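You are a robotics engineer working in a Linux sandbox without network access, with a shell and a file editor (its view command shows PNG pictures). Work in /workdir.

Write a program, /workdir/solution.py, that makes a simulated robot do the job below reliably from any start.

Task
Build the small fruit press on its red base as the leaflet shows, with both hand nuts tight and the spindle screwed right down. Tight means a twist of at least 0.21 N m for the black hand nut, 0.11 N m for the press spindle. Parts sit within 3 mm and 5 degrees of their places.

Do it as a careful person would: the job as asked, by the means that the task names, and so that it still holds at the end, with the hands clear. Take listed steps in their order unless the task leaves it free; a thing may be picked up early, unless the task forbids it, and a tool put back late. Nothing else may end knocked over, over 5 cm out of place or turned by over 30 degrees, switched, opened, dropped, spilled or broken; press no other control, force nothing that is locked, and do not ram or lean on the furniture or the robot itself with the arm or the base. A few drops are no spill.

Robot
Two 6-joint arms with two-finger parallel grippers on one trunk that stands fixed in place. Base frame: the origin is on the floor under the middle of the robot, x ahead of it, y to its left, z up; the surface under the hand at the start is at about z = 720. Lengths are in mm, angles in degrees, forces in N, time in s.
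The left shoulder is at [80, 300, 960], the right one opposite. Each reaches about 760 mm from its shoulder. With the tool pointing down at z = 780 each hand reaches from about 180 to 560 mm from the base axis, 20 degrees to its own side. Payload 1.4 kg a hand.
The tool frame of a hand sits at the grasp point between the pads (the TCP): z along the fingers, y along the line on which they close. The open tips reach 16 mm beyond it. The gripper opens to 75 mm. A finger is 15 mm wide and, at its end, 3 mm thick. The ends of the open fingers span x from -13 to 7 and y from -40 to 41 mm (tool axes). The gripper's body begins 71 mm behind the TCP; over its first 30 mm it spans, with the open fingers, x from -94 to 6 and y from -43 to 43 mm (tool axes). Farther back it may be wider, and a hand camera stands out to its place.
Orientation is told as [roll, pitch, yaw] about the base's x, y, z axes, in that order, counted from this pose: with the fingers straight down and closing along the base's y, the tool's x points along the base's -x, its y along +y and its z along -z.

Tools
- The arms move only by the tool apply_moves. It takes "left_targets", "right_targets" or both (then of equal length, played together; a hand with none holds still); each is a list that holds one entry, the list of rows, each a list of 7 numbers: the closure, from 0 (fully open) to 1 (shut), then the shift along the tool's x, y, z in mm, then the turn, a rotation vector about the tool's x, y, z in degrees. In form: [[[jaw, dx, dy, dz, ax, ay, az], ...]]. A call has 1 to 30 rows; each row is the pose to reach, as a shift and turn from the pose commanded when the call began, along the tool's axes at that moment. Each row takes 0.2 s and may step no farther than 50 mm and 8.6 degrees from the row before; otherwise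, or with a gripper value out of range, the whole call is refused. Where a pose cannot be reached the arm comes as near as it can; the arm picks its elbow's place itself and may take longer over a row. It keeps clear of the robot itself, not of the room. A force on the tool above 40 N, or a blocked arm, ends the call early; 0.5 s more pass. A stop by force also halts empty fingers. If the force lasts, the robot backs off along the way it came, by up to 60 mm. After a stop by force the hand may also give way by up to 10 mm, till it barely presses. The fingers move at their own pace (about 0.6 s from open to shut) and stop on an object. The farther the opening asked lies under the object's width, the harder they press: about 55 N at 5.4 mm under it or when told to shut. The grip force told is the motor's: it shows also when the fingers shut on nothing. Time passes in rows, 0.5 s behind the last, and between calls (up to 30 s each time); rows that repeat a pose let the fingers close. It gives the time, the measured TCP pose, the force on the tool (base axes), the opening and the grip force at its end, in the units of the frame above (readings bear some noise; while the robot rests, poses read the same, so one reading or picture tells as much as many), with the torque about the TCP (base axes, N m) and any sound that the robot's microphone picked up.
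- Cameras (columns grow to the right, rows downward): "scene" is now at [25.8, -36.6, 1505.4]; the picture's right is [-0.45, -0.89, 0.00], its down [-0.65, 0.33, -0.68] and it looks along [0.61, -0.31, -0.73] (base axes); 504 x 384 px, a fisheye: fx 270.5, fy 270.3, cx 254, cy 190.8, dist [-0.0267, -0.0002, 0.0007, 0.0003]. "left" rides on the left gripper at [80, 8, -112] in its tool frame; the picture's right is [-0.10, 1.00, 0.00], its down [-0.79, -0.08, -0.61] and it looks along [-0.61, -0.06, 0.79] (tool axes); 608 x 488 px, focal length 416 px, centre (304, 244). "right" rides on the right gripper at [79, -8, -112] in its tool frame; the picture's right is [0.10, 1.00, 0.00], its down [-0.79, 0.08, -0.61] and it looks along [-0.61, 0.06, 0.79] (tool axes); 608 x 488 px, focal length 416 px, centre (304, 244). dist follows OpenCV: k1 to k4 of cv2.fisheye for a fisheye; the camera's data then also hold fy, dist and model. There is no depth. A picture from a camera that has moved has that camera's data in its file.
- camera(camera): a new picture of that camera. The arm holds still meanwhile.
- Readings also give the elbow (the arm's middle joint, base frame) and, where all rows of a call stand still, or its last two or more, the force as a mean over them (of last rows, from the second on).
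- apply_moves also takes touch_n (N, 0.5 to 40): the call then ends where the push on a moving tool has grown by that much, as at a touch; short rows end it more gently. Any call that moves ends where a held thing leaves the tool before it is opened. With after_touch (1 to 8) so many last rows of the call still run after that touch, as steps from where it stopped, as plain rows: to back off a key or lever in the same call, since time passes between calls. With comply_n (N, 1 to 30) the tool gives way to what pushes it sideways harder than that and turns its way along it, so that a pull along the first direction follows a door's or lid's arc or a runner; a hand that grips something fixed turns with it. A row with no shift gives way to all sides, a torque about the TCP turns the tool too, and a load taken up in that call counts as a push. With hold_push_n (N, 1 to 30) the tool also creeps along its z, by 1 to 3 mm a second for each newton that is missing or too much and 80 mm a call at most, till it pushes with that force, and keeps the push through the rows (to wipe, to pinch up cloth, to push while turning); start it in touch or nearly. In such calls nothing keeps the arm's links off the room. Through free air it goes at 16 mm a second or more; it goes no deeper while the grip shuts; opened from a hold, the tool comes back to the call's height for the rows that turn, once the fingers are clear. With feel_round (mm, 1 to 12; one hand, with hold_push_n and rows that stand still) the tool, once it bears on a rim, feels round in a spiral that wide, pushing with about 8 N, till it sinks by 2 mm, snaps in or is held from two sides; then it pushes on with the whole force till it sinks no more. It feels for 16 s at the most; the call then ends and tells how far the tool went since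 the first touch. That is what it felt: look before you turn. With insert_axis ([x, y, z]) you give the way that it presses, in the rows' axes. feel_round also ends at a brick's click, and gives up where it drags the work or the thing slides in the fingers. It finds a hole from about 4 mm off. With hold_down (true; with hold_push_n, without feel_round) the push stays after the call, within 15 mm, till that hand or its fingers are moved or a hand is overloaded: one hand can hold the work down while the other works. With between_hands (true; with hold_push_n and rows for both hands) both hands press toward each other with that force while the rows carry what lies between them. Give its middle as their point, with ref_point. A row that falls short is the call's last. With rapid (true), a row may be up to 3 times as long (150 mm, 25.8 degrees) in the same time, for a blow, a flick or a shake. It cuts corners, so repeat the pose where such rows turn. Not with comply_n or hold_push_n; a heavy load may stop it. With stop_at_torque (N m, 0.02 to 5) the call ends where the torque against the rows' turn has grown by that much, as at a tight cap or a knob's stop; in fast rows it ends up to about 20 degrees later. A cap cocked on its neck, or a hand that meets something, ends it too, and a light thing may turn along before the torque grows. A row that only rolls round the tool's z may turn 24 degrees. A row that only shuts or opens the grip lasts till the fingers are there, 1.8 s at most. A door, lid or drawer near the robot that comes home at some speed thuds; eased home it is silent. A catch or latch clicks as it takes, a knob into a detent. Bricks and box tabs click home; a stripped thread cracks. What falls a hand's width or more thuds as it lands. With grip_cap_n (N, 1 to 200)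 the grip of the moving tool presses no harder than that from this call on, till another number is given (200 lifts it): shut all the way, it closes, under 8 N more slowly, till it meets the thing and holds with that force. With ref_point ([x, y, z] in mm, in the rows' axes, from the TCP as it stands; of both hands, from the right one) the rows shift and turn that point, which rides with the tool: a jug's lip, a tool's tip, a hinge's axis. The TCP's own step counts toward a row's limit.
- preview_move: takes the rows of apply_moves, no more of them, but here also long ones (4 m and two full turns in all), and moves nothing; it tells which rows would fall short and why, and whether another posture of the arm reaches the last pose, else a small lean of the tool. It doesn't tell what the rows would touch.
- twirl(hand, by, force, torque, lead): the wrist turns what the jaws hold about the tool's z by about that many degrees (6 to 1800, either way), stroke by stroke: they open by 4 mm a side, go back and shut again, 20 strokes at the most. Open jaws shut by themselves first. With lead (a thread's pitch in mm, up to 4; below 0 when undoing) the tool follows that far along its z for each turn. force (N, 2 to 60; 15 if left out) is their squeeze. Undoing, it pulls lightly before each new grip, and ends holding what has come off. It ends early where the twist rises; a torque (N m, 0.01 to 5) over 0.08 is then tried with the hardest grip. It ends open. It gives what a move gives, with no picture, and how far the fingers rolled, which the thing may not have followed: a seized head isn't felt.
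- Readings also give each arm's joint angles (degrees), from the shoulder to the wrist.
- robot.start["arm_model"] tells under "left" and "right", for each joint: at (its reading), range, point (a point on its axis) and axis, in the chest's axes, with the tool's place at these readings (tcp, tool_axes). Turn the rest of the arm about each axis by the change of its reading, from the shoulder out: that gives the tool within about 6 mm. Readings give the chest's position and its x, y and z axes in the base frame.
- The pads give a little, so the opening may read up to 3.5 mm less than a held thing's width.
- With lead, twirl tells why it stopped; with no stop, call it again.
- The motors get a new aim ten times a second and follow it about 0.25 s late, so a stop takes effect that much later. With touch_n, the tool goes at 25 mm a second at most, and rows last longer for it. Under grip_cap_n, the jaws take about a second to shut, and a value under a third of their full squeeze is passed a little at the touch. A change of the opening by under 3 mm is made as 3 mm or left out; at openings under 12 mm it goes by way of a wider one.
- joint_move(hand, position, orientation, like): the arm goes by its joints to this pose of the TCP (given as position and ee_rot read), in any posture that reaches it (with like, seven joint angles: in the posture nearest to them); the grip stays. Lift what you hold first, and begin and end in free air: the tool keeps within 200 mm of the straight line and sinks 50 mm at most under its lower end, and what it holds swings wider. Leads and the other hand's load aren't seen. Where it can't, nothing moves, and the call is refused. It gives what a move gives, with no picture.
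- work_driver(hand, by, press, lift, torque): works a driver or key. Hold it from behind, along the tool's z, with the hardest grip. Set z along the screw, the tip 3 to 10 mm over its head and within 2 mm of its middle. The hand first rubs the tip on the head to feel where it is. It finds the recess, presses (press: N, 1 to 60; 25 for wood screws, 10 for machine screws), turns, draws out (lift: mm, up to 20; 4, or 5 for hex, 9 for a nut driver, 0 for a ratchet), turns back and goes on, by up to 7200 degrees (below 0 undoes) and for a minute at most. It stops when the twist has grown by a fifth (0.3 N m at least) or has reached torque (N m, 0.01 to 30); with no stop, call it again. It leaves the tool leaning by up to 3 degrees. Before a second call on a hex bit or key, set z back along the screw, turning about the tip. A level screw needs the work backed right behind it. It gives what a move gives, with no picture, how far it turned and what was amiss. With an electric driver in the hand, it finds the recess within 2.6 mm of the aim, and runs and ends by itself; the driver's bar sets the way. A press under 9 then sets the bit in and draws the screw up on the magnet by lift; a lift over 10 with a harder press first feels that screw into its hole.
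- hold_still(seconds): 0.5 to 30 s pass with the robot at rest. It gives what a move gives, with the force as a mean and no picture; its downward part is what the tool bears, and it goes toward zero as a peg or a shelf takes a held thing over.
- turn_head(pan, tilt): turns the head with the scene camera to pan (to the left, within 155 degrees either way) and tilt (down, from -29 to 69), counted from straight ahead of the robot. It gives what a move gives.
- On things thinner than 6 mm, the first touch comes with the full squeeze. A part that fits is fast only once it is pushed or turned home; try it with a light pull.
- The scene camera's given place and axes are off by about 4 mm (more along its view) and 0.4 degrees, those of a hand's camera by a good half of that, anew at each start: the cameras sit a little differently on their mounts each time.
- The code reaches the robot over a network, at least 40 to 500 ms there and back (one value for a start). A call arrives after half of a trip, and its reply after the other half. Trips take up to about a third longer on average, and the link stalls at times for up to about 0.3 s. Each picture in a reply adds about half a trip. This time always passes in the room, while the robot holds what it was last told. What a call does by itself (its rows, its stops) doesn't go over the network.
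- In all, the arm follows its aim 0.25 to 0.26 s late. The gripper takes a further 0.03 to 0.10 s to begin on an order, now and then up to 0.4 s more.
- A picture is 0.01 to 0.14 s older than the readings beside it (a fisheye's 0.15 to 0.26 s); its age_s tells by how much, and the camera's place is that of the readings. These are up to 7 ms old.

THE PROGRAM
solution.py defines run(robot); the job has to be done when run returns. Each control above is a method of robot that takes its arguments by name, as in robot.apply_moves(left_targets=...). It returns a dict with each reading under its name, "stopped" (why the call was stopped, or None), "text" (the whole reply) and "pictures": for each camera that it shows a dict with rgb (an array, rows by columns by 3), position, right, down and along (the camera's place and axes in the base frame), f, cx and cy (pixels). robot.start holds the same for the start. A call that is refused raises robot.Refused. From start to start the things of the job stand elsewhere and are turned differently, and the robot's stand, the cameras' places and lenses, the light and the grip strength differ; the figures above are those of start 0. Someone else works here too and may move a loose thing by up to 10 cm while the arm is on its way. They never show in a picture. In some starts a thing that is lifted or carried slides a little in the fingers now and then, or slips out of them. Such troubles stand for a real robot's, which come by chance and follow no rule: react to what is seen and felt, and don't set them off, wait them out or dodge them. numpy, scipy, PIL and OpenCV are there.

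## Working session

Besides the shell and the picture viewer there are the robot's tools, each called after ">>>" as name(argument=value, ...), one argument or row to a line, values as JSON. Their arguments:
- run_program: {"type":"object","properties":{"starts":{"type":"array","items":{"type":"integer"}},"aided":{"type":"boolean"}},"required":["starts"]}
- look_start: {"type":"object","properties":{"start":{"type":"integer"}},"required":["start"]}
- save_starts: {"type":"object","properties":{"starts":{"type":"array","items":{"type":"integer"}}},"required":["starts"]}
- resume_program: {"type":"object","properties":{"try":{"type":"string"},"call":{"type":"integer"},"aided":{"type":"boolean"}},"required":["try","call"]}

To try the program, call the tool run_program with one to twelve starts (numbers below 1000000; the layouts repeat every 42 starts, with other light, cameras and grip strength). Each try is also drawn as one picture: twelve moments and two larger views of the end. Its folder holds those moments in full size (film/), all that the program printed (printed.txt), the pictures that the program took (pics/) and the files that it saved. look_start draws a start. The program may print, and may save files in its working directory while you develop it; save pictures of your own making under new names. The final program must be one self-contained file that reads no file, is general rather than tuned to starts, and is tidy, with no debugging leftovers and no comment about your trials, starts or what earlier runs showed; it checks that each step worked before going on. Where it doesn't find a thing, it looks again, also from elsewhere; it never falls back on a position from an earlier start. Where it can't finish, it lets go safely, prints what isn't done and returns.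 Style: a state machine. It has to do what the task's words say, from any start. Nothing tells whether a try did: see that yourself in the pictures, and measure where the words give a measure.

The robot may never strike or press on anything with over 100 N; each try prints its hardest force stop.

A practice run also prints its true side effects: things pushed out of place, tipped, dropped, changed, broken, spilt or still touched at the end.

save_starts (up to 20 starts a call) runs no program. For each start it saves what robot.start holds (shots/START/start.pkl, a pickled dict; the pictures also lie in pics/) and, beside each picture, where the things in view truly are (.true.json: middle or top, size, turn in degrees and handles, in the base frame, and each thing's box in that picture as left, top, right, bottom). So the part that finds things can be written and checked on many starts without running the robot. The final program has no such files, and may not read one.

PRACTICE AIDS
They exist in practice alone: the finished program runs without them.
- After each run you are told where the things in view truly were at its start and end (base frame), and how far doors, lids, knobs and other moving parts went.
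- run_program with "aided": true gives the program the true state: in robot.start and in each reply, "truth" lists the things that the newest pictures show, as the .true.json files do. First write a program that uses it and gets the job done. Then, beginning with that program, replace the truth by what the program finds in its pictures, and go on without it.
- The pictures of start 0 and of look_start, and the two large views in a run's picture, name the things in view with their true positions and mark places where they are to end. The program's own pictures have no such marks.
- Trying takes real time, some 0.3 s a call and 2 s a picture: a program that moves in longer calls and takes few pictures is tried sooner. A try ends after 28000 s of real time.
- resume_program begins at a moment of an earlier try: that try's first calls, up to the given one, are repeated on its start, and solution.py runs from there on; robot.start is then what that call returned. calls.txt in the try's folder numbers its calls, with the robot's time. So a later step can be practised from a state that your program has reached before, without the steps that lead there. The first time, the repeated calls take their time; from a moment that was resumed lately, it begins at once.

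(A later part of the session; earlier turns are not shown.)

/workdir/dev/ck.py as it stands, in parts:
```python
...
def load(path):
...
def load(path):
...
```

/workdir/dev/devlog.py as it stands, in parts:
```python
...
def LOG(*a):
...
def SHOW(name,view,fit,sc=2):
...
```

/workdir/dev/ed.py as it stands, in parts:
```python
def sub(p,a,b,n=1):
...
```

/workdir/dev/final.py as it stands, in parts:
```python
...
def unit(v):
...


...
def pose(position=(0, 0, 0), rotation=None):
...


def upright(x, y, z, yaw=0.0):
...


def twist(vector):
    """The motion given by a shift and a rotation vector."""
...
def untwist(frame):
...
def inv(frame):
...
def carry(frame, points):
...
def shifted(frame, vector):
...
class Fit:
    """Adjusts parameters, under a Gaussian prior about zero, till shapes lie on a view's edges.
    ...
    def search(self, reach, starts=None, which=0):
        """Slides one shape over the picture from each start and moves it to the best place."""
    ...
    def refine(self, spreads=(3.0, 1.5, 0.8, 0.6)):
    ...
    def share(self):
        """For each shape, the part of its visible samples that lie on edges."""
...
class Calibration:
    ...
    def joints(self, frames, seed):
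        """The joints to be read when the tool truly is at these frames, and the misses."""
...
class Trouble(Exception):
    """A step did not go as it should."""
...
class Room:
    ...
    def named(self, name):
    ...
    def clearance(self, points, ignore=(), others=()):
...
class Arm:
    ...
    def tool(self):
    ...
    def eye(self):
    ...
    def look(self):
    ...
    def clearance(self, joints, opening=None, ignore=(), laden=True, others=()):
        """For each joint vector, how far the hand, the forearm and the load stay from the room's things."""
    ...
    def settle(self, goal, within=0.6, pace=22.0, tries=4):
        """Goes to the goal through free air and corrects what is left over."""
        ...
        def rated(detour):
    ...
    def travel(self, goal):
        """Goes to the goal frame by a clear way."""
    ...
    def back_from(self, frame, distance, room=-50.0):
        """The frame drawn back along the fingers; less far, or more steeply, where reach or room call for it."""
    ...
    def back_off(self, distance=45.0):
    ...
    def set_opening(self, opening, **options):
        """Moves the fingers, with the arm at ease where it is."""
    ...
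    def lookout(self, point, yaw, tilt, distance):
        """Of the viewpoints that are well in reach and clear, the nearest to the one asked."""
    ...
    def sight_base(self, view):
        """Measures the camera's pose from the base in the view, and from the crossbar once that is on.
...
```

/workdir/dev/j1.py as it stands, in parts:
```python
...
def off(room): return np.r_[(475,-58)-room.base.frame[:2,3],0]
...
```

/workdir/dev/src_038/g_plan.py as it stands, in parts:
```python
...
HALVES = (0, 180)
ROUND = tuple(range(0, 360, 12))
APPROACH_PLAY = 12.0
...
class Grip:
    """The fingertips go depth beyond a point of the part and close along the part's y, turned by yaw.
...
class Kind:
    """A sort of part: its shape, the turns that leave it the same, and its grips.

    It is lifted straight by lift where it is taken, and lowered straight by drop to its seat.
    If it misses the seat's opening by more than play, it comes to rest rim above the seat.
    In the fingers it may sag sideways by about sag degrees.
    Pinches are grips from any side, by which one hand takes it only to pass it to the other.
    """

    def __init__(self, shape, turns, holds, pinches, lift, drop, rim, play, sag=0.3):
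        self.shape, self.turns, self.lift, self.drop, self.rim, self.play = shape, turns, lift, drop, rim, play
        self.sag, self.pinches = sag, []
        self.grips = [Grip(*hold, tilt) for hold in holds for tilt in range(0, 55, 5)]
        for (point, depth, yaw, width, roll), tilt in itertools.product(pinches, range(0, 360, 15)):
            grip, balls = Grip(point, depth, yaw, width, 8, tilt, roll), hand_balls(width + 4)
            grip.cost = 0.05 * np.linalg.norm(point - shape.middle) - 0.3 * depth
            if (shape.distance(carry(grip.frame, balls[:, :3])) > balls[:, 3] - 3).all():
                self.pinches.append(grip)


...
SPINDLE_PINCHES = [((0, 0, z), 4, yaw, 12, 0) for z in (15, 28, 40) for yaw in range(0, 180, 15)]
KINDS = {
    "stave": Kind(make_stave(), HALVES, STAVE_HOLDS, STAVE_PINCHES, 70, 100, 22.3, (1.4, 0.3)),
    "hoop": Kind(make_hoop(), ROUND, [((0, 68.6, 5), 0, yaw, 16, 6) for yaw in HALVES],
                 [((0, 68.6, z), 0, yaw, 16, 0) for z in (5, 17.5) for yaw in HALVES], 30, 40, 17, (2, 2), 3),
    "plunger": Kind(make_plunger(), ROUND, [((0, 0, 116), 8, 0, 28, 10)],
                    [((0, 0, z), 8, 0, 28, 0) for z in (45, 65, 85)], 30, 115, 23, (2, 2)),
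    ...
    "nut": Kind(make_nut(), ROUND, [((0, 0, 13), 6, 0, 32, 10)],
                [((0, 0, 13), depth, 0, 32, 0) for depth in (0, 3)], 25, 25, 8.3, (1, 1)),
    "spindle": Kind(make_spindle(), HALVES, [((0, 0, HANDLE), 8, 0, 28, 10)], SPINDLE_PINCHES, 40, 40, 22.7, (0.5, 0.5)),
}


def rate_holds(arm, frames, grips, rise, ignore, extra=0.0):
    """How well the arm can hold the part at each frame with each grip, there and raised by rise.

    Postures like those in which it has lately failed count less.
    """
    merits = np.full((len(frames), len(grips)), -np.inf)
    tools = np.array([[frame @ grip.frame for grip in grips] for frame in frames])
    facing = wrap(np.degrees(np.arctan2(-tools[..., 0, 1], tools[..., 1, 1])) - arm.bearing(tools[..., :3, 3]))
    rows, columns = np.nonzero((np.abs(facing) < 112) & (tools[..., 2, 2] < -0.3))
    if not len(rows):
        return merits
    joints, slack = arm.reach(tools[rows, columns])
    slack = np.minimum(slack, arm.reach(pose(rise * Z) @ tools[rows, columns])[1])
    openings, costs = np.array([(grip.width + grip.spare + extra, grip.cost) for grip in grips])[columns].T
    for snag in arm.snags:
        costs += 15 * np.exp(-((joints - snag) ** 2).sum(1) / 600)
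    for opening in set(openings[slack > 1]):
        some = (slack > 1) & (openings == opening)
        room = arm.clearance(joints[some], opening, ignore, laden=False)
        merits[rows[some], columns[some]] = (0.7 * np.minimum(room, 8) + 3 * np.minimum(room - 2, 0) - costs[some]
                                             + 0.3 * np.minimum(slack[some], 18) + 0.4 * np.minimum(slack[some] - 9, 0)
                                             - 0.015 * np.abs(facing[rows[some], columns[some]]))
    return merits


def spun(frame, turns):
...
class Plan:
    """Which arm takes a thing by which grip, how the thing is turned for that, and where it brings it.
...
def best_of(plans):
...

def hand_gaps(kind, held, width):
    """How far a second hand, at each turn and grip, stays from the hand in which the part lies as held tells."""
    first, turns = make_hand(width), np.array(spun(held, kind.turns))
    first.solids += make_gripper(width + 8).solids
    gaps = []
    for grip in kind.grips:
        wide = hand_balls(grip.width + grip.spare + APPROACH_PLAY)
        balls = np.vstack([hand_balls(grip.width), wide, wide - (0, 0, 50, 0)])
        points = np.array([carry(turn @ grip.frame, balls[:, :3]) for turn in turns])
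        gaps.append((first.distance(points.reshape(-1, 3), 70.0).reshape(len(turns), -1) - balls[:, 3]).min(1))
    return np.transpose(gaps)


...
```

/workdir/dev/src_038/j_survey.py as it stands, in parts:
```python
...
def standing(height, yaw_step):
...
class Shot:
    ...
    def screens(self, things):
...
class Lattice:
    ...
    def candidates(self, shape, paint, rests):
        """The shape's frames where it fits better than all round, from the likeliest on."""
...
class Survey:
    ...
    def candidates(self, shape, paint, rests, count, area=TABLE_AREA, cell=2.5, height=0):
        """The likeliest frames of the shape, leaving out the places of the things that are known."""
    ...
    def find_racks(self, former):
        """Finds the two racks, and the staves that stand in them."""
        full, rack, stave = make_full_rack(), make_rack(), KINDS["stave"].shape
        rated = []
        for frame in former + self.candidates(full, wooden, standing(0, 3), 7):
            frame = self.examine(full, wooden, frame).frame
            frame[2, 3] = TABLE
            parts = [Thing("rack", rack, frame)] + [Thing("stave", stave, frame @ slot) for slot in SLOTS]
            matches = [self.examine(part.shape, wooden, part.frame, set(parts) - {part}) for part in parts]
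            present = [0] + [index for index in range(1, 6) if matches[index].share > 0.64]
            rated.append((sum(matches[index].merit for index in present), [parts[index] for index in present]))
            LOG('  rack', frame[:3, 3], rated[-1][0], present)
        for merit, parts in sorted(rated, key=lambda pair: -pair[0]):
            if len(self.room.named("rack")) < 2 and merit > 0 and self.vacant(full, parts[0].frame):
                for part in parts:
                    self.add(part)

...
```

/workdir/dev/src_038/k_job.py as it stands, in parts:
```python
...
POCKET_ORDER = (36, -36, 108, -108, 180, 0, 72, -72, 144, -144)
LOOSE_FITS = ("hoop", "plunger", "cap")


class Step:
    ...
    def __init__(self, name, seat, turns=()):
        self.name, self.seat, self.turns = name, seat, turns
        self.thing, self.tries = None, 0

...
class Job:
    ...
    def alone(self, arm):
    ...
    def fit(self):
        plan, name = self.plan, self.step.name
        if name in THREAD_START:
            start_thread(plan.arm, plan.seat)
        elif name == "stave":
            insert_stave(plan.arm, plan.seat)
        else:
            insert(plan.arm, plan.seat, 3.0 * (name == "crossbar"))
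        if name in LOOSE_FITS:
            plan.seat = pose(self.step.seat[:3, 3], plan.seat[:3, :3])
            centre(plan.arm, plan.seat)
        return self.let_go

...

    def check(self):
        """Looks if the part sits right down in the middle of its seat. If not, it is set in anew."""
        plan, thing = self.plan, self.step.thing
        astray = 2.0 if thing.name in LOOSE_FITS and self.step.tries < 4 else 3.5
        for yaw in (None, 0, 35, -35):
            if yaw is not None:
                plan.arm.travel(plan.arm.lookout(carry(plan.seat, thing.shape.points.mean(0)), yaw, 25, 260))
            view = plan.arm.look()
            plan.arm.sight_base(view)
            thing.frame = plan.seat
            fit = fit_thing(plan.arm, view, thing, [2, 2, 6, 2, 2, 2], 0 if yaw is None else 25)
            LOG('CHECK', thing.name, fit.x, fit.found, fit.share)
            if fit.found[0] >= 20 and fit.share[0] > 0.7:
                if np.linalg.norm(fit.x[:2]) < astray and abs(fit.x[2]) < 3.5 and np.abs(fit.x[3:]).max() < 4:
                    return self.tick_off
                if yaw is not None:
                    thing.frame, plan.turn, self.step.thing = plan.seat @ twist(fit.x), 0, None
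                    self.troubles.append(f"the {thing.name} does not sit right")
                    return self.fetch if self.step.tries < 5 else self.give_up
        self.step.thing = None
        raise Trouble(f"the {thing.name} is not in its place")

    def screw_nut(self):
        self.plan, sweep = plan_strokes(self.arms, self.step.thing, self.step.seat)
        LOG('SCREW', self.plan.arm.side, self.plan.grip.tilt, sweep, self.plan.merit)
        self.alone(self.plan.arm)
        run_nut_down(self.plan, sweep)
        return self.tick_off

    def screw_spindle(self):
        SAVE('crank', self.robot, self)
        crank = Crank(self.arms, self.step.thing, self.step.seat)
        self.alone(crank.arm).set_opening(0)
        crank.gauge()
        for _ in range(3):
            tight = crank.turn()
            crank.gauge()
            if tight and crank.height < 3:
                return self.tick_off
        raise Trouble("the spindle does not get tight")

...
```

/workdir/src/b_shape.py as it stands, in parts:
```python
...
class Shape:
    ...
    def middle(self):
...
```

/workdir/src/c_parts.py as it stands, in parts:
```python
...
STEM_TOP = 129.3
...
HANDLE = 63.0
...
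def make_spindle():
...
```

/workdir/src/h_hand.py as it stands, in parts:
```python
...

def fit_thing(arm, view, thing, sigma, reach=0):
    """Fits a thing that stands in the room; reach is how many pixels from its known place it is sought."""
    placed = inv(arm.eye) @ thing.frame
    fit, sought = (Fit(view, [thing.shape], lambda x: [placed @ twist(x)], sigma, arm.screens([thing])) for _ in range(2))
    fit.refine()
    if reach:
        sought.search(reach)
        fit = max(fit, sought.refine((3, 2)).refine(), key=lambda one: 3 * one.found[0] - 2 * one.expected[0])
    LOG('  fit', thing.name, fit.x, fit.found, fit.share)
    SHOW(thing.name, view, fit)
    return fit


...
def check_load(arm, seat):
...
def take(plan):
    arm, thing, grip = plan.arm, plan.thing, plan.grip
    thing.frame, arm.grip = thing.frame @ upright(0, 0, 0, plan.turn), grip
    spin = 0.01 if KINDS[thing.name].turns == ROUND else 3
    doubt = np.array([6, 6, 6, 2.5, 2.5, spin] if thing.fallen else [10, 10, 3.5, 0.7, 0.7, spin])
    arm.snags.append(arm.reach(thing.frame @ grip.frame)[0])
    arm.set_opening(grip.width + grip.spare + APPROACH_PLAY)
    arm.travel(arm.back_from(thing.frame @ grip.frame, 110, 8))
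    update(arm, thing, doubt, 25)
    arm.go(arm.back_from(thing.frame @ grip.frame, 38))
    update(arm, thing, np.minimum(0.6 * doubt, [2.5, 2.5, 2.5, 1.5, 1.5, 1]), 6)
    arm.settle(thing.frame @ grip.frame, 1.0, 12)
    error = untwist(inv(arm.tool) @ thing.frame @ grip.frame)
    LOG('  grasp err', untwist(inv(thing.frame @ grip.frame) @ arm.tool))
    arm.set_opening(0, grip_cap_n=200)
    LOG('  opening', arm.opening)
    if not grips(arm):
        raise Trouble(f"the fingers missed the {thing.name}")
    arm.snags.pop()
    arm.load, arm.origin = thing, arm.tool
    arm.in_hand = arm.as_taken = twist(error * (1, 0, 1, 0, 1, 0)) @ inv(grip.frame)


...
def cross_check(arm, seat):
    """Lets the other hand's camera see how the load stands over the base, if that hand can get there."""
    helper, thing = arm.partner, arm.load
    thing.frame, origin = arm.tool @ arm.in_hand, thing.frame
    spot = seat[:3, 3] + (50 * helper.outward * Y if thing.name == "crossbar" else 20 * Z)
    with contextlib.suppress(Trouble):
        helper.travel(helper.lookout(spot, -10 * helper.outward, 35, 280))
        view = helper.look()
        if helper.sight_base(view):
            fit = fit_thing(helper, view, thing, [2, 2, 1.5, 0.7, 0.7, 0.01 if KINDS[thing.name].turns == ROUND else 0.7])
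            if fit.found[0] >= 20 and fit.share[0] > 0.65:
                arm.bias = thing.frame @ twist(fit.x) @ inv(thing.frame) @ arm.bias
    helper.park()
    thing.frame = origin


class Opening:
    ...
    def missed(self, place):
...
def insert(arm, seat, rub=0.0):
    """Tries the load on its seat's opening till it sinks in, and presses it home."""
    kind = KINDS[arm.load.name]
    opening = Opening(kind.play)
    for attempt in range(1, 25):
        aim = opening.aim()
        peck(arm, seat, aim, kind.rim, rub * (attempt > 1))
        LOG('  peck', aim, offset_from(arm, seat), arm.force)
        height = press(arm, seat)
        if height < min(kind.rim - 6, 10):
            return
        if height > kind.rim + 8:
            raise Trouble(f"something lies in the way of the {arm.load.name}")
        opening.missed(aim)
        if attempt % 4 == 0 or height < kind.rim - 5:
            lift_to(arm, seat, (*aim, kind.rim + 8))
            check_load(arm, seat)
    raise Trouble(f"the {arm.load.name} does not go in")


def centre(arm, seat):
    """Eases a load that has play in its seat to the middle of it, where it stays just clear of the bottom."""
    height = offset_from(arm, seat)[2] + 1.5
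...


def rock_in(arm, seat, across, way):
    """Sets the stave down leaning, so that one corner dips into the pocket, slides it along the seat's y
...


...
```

```bash
cd /workdir/dev; cat ed.py; python3 - <<'E'
from ed import sub
# --- kinds
sub('g_plan.py','''    In the fingers it may sag sideways by about sag degrees.
''','''    In the fingers it may sag sideways by about sag degrees. In pictures its size may seem off by the share blur.
''')
sub('g_plan.py','''rim, play, sag=0.3):''','''rim, play, sag=0.3, blur=0.005):''')
sub('g_plan.py','''        self.sag, self.pinches = sag, []''','''        self.sag, self.blur, self.pinches = sag, blur, []''')
sub('g_plan.py','''25, 25, 8.3, (1, 1)),''','''25, 25, 8.3, (1, 1), blur=0.025),''')
sub('g_plan.py','''    "spindle": Kind(make_spindle(), HALVES, [((0, 0, HANDLE), 8, 0, 28, 10)], SPINDLE_PINCHES, 40, 40, 22.7, (0.5, 0.5)),
}
''','''    "spindle": Kind(make_spindle(), HALVES, [((0, 0, HANDLE), 8, 0, 28, 10)],
                    SPINDLE_PINCHES, 40, 40, 22.7, (0.5, 0.5), blur=0.015),
}
# Grips by which the parts that have play in their seats are pushed to the middle.
NUDGES = {"hoop": [Grip((0, 68.65, 14), 0, yaw, 15.7, 6, tilt) for yaw in HALVES for tilt in range(0, 45, 5)],
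          "plunger": KINDS["plunger"].grips, "cap": KINDS["cap"].grips}
''')
sub('g_plan.py','''    openings, costs = np.array([(grip.width + grip.spare + extra, grip.cost) for grip in grips])[columns].T
''','''    widths, spares, costs = np.array([(grip.width, grip.spare, grip.cost) for grip in grips])[columns].T
''')
sub('g_plan.py','''    for opening in set(openings[slack > 1]):
        some = (slack > 1) & (openings == opening)
        room = arm.clearance(joints[some], opening, ignore, laden=False)
''','''    for width, spare in set(zip(widths[slack > 1], spares[slack > 1])):
        some = (slack > 1) & (widths == width)
        openings = (width + spare + extra, width - 6) if extra else (width + spare,)
        room = np.min([arm.clearance(joints[some], opening, ignore, laden=False) for opening in openings], 0)
''')
sub('g_plan.py','''    """How well the arm can hold the part at each frame with each grip, there and raised by rise.

    Postures like those in which it has lately failed count less.''','''    """How well the arm can hold the part at each frame with each grip, there and raised by rise.

    To take it, the fingers open by extra more and must shut on nothing else.
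    Postures like those in which the arm has lately failed count less.''')
sub('g_plan.py','''def hand_gaps(''','''def plan_nudge(arms, thing, way):
    """The best grip on a round thing in its seat whose fingers close along this way."""
    plans, grips = [], NUDGES[thing.name]
    frames = spun(thing.frame, ROUND)
    askew = 1 - np.abs(np.array(frames)[:, :3, 1] @ unit(way))
    ignore = [thing] + arms[0].room.named({"hoop": "stave", "cap": "plunger"}.get(thing.name))
    for arm in arms:
        merits = rate_holds(arm, frames, grips, 25, ignore, 4) - 80 * askew[:, None]
        turn, grip = np.unravel_index(merits.argmax(), merits.shape)
        plans.append(Plan(merits.max(), arm, thing, grips[grip], ROUND[turn]))
    return best_of(plans)


def hand_gaps(''')
# --- hand
sub('h_hand.py','''def fit_thing(arm, view, thing, sigma, reach=0):
    """Fits a thing that stands in the room; reach is how many pixels from its known place it is sought."""
    placed = inv(arm.eye) @ thing.frame
    fit, sought = (Fit(view, [thing.shape], lambda x: [placed @ twist(x)], sigma, arm.screens([thing])) for _ in range(2))
    fit.refine()
    if reach:
        sought.search(reach)
        fit = max(fit, sought.refine((3, 2)).refine(), key=lambda one: 3 * one.found[0] - 2 * one.expected[0])
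    LOG('  fit', thing.name, fit.x, fit.found, fit.share)
    SHOW(thing.name, view, fit)
    return fit
''','''def fit_thing(arm, view, thing, sigma, reach=0, axes=None):
    """Fits a thing by a twist in its own or the given axes; reach is how many pixels from its known place it is sought.

    A seventh parameter, along the line of sight, takes up by how much its size seems off.
    """
    back, axes = inv(arm.eye), thing.frame if axes is None else axes
    sight = KINDS[thing.name].blur * carry(back @ thing.frame, thing.shape.middle)

    def scene(x):
        return [shifted(back @ axes @ twist(x) @ inv(axes) @ thing.frame, x[6] * sight)]

    fits = [Fit(view, [thing.shape], scene, [*sigma, 1], arm.screens([thing])) for _ in range(3 if reach else 1)]
    for sought, spreads in zip(fits[1:], ((3, 2), (1.5,))):
        sought.search(reach)
        sought.refine(spreads)
    fit = max((fit.refine() for fit in fits), key=lambda one: 3 * one.found[0] - 2 * one.expected[0])
    LOG('  fit', thing.name, fit.x, fit.found, fit.share)
    SHOW(thing.name, view, fit)
    return fit
''')
sub('h_hand.py','[10, 10, 3.5, 0.7, 0.7, spin]','[10, 10, 2.5, 0.7, 0.7, spin]')
sub('h_hand.py','''    """Lets the other hand's camera see how the load stands over the base, if that hand can get there."""
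    helper, thing = arm.partner, arm.load
    thing.frame, origin = arm.tool @ arm.in_hand, thing.frame
    spot = seat[:3, 3] + (50 * helper.outward * Y if thing.name == "crossbar" else 20 * Z)
''','''    """Lets the other hand's camera see how the load stands over the base, if that hand can get there.

    Of a small load, the own camera has told well where it is across its line of sight, but not how far away.
    """
    helper, thing = arm.partner, arm.load
    thing.frame, origin = arm.tool @ arm.in_hand, thing.frame
    if thing.name == "crossbar":
        spot, axes, sigma = seat[:3, 3] + 50 * helper.outward * Y, thing.frame, [2, 2, 1.5, 0.7, 0.7, 0.7]
    else:
        spot, axes, sigma = seat[:3, 3] + 20 * Z, pose(arm.tool[:3, 3], arm.eye[:3, :3]), [0.4, 1.5, 4, 2, 0.3, 0.3]
''')
sub('h_hand.py','''            fit = fit_thing(helper, view, thing, [2, 2, 1.5, 0.7, 0.7, 0.01 if KINDS[thing.name].turns == ROUND else 0.7])
            if fit.found[0] >= 20 and fit.share[0] > 0.65:
                arm.bias = thing.frame @ twist(fit.x) @ inv(thing.frame) @ arm.bias
''','''            fit = fit_thing(helper, view, thing, sigma, 10, axes)
            if fit.found[0] >= 15 and fit.share[0] > 0.62:
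                arm.in_hand = arm.as_taken = inv(arm.tool) @ axes @ twist(fit.x) @ inv(axes) @ thing.frame
''')
import re
s=open('../src/h_hand.py').read()
a=s.index('def centre('); b=s.index('def rock_in(')
s=s[:a]+'''def off_centre(arm, view, thing, seat):
    """Measures how far aside of its seat's middle a round thing stands."""
    thing.frame = pose((*thing.frame[:2, 3], seat[2, 3]), thing.frame[:3, :3])
    thing.frame = thing.frame @ twist(fit_thing(arm, view, thing, [2.5, 2.5, 0.7, 0.3, 0.3, 0.01]).x)
    return (thing.frame - seat)[:3, 3] * (1, 1, 0)


def nudge(plan, goal):
    """Pushes a round thing to a point by closing the fingers loosely about where it would then be."""
    arm, grip = plan.arm, plan.grip
    frame = pose(goal, plan.thing.frame[:3, :3]) @ upright(0, 0, 0, plan.turn) @ grip.frame
    arm.grip = grip
    arm.set_opening(grip.width + grip.spare + APPROACH_PLAY)
    arm.travel(arm.back_from(frame, 38))
    arm.sight_base(arm.look())
    arm.settle(frame, 0.5, 12)
    LOG('  nudge err', untwist(inv(frame) @ arm.tool))
    arm.set_opening(grip.width + 0.6)
    LOG('  nudged', untwist(inv(frame) @ arm.tool), arm.opening, arm.force)
    arm.set_opening(grip.width + grip.spare + APPROACH_PLAY)
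    arm.back_off()


'''+s[b:]
open('../src/h_hand.py','w').write(s)
# --- screw
sub('i_screw.py','''        opening.missed(aim)
        check_load(arm, seat)
    raise Trouble(f"the {arm.load.name} does not take its thread")''','''        opening.missed(aim)
        check_load(arm, seat)
        cross_check(arm, seat)
    raise Trouble(f"the {arm.load.name} does not take its thread")''')
# --- survey
sub('j_survey.py','''        """Finds the two racks, and the staves that stand in them."""''','''        """Finds the two racks, likeliest at their former frames, and the staves that stand in them."""''')
sub('j_survey.py','''        for frame in former + self.candidates(full, wooden, standing(0, 3), 7):
''','''        for rank, frame in enumerate(former + self.candidates(full, wooden, standing(0, 3), 7)):
''')
sub('j_survey.py','''            rated.append((sum(matches[index].merit for index in present), [parts[index] for index in present]))
''','''            merit = sum(matches[index].merit for index in present) + 200 * (rank < len(former))
            rated.append((merit, [parts[index] for index in present]))
''')
# --- job
sub('k_job.py','''LOOSE_FITS = ("hoop", "plunger", "cap")
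''','')
sub('k_job.py','''        if name in LOOSE_FITS:
            plan.seat = pose(self.step.seat[:3, 3], plan.seat[:3, :3])
            centre(plan.arm, plan.seat)
''','')
sub('k_job.py','self.thing, self.tries = None, 0','self.thing, self.tries, self.nudges, self.offset = None, 0, 0, np.zeros(3)')
s=open('../src/k_job.py').read()
a=s.index('    def check(self):'); b=s.index('    def screw_nut(')
s=s[:a]+'''    def check(self):
        """Looks if the part sits right down in its seat. If not, it is set in anew."""
        arm, step, thing = self.plan.arm, self.step, self.step.thing
        for yaw in (None, 0, 35, -35):
            if yaw is not None:
                arm.travel(arm.lookout(carry(self.plan.seat, thing.shape.points.mean(0)), yaw, 25, 260))
            view = arm.look()
            if not arm.sight_base(view) and thing.name in NUDGES:
                continue
            thing.frame = self.plan.seat
            fit = fit_thing(arm, view, thing, [2, 2, 6, 2, 2, 2], 0 if yaw is None else 25)
            LOG('CHECK', thing.name, fit.x, fit.found, fit.share)
            if fit.found[0] >= 20 and fit.share[0] > 0.7:
                down, found = abs(fit.x[2]) < 3.5 and np.abs(fit.x[3:6]).max() < 4, thing.frame @ twist(fit.x)
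                if down and thing.name in NUDGES:
                    thing.frame = pose(found[:3, 3], thing.frame[:3, :3])
                    return self.after_seating(view)
                if down and np.linalg.norm(fit.x[:2]) < 3.5:
                    return self.tick_off
                if yaw is not None:
                    thing.frame, self.plan.turn, step.thing = found, 0, None
                    self.troubles.append(f"the {thing.name} does not sit right")
                    return self.fetch if step.tries < 5 else self.give_up
        step.thing = None
        raise Trouble(f"the {thing.name} is not in its place")

    def after_seating(self, view):
        """A part that has play in its seat has to be in the middle of it, and so has the plunger under the cap."""
        arm, step = self.plan.arm, self.step
        step.offset = off_centre(arm, view, step.thing, step.seat)
        if step.name == "cap":
            step.offset = (step.offset + off_centre(arm, view, self.room.named("plunger")[0], step.seat @ pose(-STEM_TOP * Z))) / 2
        LOG('OFFSET', step.name, step.offset, step.nudges)
        return self.centre if np.linalg.norm(step.offset) > 1.5 + 0.15 * step.nudges and step.nudges < 8 else self.tick_off

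    def centre(self):
        step, beyond = self.step, 0.5 + 0.7 * (self.step.name == "cap") + 0.2 * self.step.nudges
        step.nudges += 1
        plan = plan_nudge(self.arms, step.thing, step.offset)
        LOG('NUDGE', step.name, plan.arm.side, plan.merit, plan.grip.tilt, plan.turn)
        self.alone(plan.arm)
        self.nudger = plan.arm
        nudge(plan, step.seat[:3, 3] - beyond * unit(step.offset))
        return self.check

'''+s[b:]
open('../src/k_job.py','w').write(s)
E
```

```text
def sub(p,a,b,n=1):
    p='/workdir/src/'+p; s=open(p).read(); assert s.count(a)>=1,(p,a); assert n==0 or s.count(a)==1,('many',a); open(p,'w').write(s.replace(a,b))
```

```bash
cd /workdir && ls && wc -l src/*.py && cat src/k_job.py
```

```text
__pycache__
dev
mk.sh
pics
runs
shots
solution.py
src
start0
    83 src/a_geom.py
   111 src/b_shape.py
   192 src/c_parts.py
   199 src/d_view.py
   169 src/e_chain.py
   408 src/f_arm.py
   276 src/g_plan.py
   339 src/h_hand.py
   205 src/i_screw.py
   326 src/j_survey.py
   345 src/k_job.py
  2653 total
# ---------------------------------------------------------------- the job

POCKET_ORDER = (36, -36, 108, -108, 180, 0, 72, -72, 144, -144)


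class Step:
    """A part that is to go to a seat, in one of the given turns."""

    def __init__(self, name, seat, turns=()):
        self.name, self.seat, self.turns = name, seat, turns
        self.thing, self.tries, self.nudges, self.offset = None, 0, 0, np.zeros(3)

    def rate(self, arm, thing):
        return rate_places(arm, thing, spun(self.seat, self.turns)) if self.turns else rate_turns(arm, thing, self.seat, FIRST_TURN)

    def filled_by(self, thing):
        return np.linalg.norm((thing.frame - self.seat)[:3, 3]) < 3.5 and not thing.fallen


def leaflet(base):
    steps = [Step("stave", base @ upright(0, 0, FLOOR, angle) @ pose(POCKET_RADIUS * X), HALVES) for angle in POCKET_ORDER]
    return steps + [Step("hoop", base @ pose((FLOOR + 82.7) * Z), range(0, 360, 36)),
                    Step("plunger", base @ pose(FLOOR * Z), ROUND),
                    Step("cap", base @ pose((FLOOR + STEM_TOP) * Z), ROUND),
                    Step("crossbar", base @ upright(0, 0, SHOULDER, 90), HALVES),
                    Step("nut", base @ pose((0, POST, SHOULDER + BAR_HEIGHT))),
                    Step("nut", base @ pose((0, -POST, SHOULDER + BAR_HEIGHT))),
                    Step("spindle", base @ pose(170.3 * Z))]


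class Job:
    """The state machine: each state does its work, checks it, and gives the next state."""

    def __init__(self, robot):
        self.robot, self.room = robot, Room()
        self.arms = [Arm(robot, side, self.room) for side in ("left", "right")]
        self.arms[0].partner, self.arms[1].partner = self.arms[::-1]
        self.steps, self.troubles = [], []
        self.plan = self.failed = self.loss = None
        self.dice = np.random.default_rng(0)

    def run(self, state):
        while state:
            LOG('STATE', state.__name__, 't', self.robot.t, 'call', self.robot.n)
            try:
                state = state()
            except (Trouble, self.robot.Refused) as trouble:
                LOG('TROUBLE', trouble)
                self.troubles.append(str(trouble))
                self.failed = self.failed if state == self.recover else state
                state = self.recover if len(self.troubles) < 16 else self.give_up

    @property
    def step(self):
        return self.steps[0]

    def alone(self, arm):
        arm.partner.park()
        return arm

    def rating(self, thing):
        """Rates for an arm all the free seats that the thing may go to; the sooner due, the better."""
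        def rate(arm):
            seats, merits = zip(*(step.rate(arm, thing) for step in self.steps if step.name == thing.name))
            return sum(seats, []), np.vstack([merit - 3 * rank for rank, merit in enumerate(merits)])
        return rate

    def adopt(self, plan):
        """Takes up a plan, and the step that its seat belongs to."""
        self.plan = plan
        if plan.final:
            self.steps.sort(key=lambda step: np.linalg.norm((step.seat - plan.seat)[:3, 3]) > 1)

    def find_base(self):
        for arm in self.arms:
            arm.park()
        for pan, tilt in ((-5, 58), (10, 54), (-20, 54), (0, 46)):
            self.robot.turn_head(pan=pan, tilt=tilt)
            base = find_base(View(self.robot.camera(camera="scene")["pictures"]["scene"]))
            if base is not None:
                self.room.set_base(base)
                self.steps = leaflet(base)
                return self.calibrate
        self.troubles.append("the red base is not in sight")
        return self.give_up

    def calibrate(self):
        """First from above, then, once the parts' places are known, also from low down."""
        for arm in self.arms:
            self.alone(arm).calibrate(4 if self.room.clutter else 14)
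        SAVE('cal', self.robot, self)
        return self.survey if self.room.clutter else self.choose

    def survey(self):
        """Looks over the table, and closely where a part was lost; again from other sides while a part is missing."""
        step, close, shots = self.step, [], []
        for arm in self.arms:
            arm.park()
            arm.set_opening(75)
        for arm in self.arms:
            if self.loss is not None and np.linalg.norm((self.loss - arm.chain.points[0])[:2]) < 620:
                self.alone(arm)
                close += [shoot(arm, np.r_[self.loss[:2], TABLE + 20], yaw, 310) for yaw in (-45, 0, 45)]
        for yaw in (0, 40, -40):
            for arm in self.arms[::-1]:
                self.alone(arm)
                shots = shots[-13:] + [shoot(arm, carry(self.room.base.frame, (*spot, 0)), yaw) for spot in SURVEY_SPOTS[arm.side]]
            missing = Survey(self.room, close + shots, bool(self.plan)).take_stock([step.name for step in self.steps], close and step.name)
            STOCK(self, missing)
            if not missing:
                break
        parts, self.loss, self.room.clutter = self.room.loose(step.name), None, 0.0
        if not parts:
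            self.troubles.append(f"no {step.name} is in sight")
            return self.give_up
        if not self.plan:
            self.room.flat_places = [thing.frame for thing in self.room.things
                                     if thing.name in ("hoop", "plunger", "crossbar", "cap", "nut")]
            return self.calibrate
        for part in parts:
            if step.turns and step.filled_by(part):
                step.thing = part
                return self.tick_off
        return self.choose

    def choose(self):
        """Picks the part, the arm and the grip for the step. A fallen part goes first.

        One that is awkward to bring goes by way of a free place, or of the other hand.
        """
        if not self.steps:
            return self.finish
        name = self.step.name
        parts = self.room.loose(name)
        fallen = [part for part in parts if part.fallen]
        if not parts:
            return self.survey
        if name == "stave" and not fallen:
            plan = plan_staves(self.arms, parts, [step.seat for step in self.steps if step.name == name][:len(parts)])[0]
        else:
            plan = best_of(plan_move(self.arms, part, self.rating(part)) for part in fallen or parts)
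        thing, rate = plan.thing, self.rating(plan.thing)
        if plan.merit < 10 and name not in ("stave", "spindle"):
            plan = best_of([plan, plan_shift(self.arms, thing, rate)])
        if plan.merit < -18:
            plan = best_of([plan] + [plan_relay(arm, thing, rate, self.dice) for arm in self.arms])
        LOG('MOVE', name, plan.arm.side, plan.merit, plan.grip and (plan.grip.width, plan.grip.tilt), plan.thing.frame[:3, 3], lean_of(plan.thing.frame), plan.seat is not None and plan.seat[:3, 3], 'final' if plan.final else 'shift')
        if plan.merit < -40:
            raise Trouble(f"the {name} is out of reach")
        self.adopt(plan)
        return self.fetch

    def fetch(self):
        arm = self.alone(self.plan.arm)
        take(self.plan)
        arm.go(arm.column(arm.tool, 30), 10)
        return self.after_taking()

    def after_taking(self):
        return self.bring if self.plan.final else self.hand_over if self.plan.seat is None else self.shift

    def shift(self):
        set_down(self.plan.arm, self.plan.seat)
        return self.choose

    def hand_over(self):
        giver = self.plan.arm
        plan = present(giver, self.rating(giver.load), self.dice)
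        take(plan)
        self.adopt(plan)
        release(giver)
        giver.park()
        return self.bring

    def bring(self):
        plan, name = self.plan, self.step.name
        self.step.tries += 1
        view = hover(plan.arm, plan.seat, KINDS[name].rim + 7)
        if self.step.tries < 4 and holds_badly(plan.arm, plan.seat):
            return self.regrip
        if name == "cap":
            plunger = self.room.named("plunger")[0]
            fit = fit_thing(plan.arm, view, plunger, [2, 2, 1, 0.3, 0.3, 0.01])
            if fit.share[0] > 0.6:
                plunger.frame = plunger.frame @ twist(fit.x)
                plan.seat = pose(carry(plunger.frame, STEM_TOP * Z), plan.seat[:3, :3])
        elif name == "crossbar" or name in THREAD_START:
            cross_check(plan.arm, plan.seat)
        return self.fit

    def regrip(self):
        LOG('REGRIP')
        set_down(self.plan.arm, resting_place(self.plan.arm))
        return self.choose

    def fit(self):
        plan, name = self.plan, self.step.name
        if name in THREAD_START:
            start_thread(plan.arm, plan.seat)
        elif name == "stave":
            insert_stave(plan.arm, plan.seat)
        else:
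            insert(plan.arm, plan.seat, 3.0 * (name == "crossbar"))
        return self.let_go

    def let_go(self):
        self.step.thing = self.plan.thing
        release(self.plan.arm)
        return self.after_placing()

    def after_placing(self):
        return {"nut": self.screw_nut, "spindle": self.screw_spindle}.get(self.step.name, self.check)

    def check(self):
        """Looks if the part sits right down in its seat. If not, it is set in anew."""
        arm, step, thing = self.plan.arm, self.step, self.step.thing
        for yaw in (None, 0, 35, -35):
            if yaw is not None:
                arm.travel(arm.lookout(carry(self.plan.seat, thing.shape.points.mean(0)), yaw, 25, 260))
            view = arm.look()
            if not arm.sight_base(view) and thing.name in NUDGES:
                continue
            thing.frame = self.plan.seat
            fit = fit_thing(arm, view, thing, [2, 2, 6, 2, 2, 2], 0 if yaw is None else 25)
            LOG('CHECK', thing.name, fit.x, fit.found, fit.share)
            if fit.found[0] >= 20 and fit.share[0] > 0.7:
                down, found = abs(fit.x[2]) < 3.5 and np.abs(fit.x[3:6]).max() < 4, thing.frame @ twist(fit.x)
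                if down and thing.name in NUDGES:
                    thing.frame = pose(found[:3, 3], thing.frame[:3, :3])
                    return self.after_seating(view)
                if down and np.linalg.norm(fit.x[:2]) < 3.5:
                    return self.tick_off
                if yaw is not None:
                    thing.frame, self.plan.turn, step.thing = found, 0, None
                    self.troubles.append(f"the {thing.name} does not sit right")
                    return self.fetch if step.tries < 5 else self.give_up
        step.thing = None
        raise Trouble(f"the {thing.name} is not in its place")

    def after_seating(self, view):
        """A part that has play in its seat has to be in the middle of it, and so has the plunger under the cap."""
        arm, step = self.plan.arm, self.step
        step.offset = off_centre(arm, view, step.thing, step.seat)
        if step.name == "cap":
            step.offset = (step.offset + off_centre(arm, view, self.room.named("plunger")[0], step.seat @ pose(-STEM_TOP * Z))) / 2
        LOG('OFFSET', step.name, step.offset, step.nudges)
        return self.centre if np.linalg.norm(step.offset) > 1.5 + 0.15 * step.nudges and step.nudges < 8 else self.tick_off

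    def centre(self):
        step, beyond = self.step, 0.5 + 0.7 * (self.step.name == "cap") + 0.2 * self.step.nudges
        step.nudges += 1
        plan = plan_nudge(self.arms, step.thing, step.offset)
        LOG('NUDGE', step.name, plan.arm.side, plan.merit, plan.grip.tilt, plan.turn)
        self.alone(plan.arm)
        self.nudger = plan.arm
        nudge(plan, step.seat[:3, 3] - beyond * unit(step.offset))
        return self.check

    def screw_nut(self):
        self.plan, sweep = plan_strokes(self.arms, self.step.thing, self.step.seat)
        LOG('SCREW', self.plan.arm.side, self.plan.grip.tilt, sweep, self.plan.merit)
        self.alone(self.plan.arm)
        run_nut_down(self.plan, sweep)
        return self.tick_off

    def screw_spindle(self):
        SAVE('crank', self.robot, self)
        crank = Crank(self.arms, self.step.thing, self.step.seat)
        self.alone(crank.arm).set_opening(0)
        crank.gauge()
        for _ in range(3):
            tight = crank.turn()
            crank.gauge()
            if tight and crank.height < 3:
                return self.tick_off
        raise Trouble("the spindle does not get tight")

    def inspect(self):
        """Looks from up to three sides if the part is still on its thread."""
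        arm, step = self.alone(self.plan.arm), self.step
        for yaw in (0, 35, -35):
            arm.travel(arm.lookout(step.seat[:3, 3] + step.thing.shape.middle, yaw, 30, 230))
            if gauge(arm, step.thing, step.seat, 5) is not None:
                return self.after_placing()
        step.thing, self.loss = None, step.seat[:3, 3]
        raise Trouble(f"the {step.name} has come off its thread")

    def tick_off(self):
        self.steps.pop(0).thing.built = True
        for arm in self.arms:
            arm.snags.clear()
        SAVE(f's{len(self.steps)}', self.robot, self)
        return self.choose

    def recover(self):
        """Frees the hands and picks the work up again where the state of things allows."""
        if not self.plan:
            return self.failed
        arm = self.plan.arm
        if arm.load and not grips(arm):
            arm.load, self.loss = None, arm.tool[:3, 3]
        arm.partner.load = None
        for hand in (arm.partner, arm):
            hand.relax()
            if hand.grip and not hand.load and hand.clearance(hand.joints, others=hand.others)[0] < 15:
                hand.set_opening(max(hand.opening, hand.grip.width) + hand.grip.spare)
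                hand.back_off()
        if arm.load:
            self.alone(arm)
            clear = KINDS[arm.load.name].rim + 8
            if self.failed == self.fit and creep(arm, self.plan.seat, 4 * Z, 1.5 * Z, clear)[2] < clear - 4:
                return self.let_go
            return self.regrip if self.failed in (self.bring, self.fit, self.shift) else self.after_taking()
        if not self.steps:
            return self.finish
        if self.step.thing:
            return self.inspect if self.step.name in THREAD_START else self.check
        for hand in (arm, arm.partner):
            hand.withdraw()
        self.room.clutter = CLUTTER
        return self.survey

    def give_up(self):
        """Puts down what is held, clears the hands away and tells what is left undone."""
        for arm in self.arms:
            for action in (self.unload, Arm.park):
                try:
                    action(arm)
                except (Trouble, self.robot.Refused) as trouble:
                    self.troubles.append(str(trouble))
        print("Not done:", ", ".join(step.name for step in self.steps) or "the whole press")
        print("Last troubles:", "; ".join(self.troubles[-3:]))

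    def unload(self, arm):
        if arm.load and self.plan.seat is None:
            put_back(arm)
        elif arm.load:
            set_down(arm, resting_place(arm))

    def finish(self):
        for arm in self.arms:
            arm.park()
        print("The press is built.")
```

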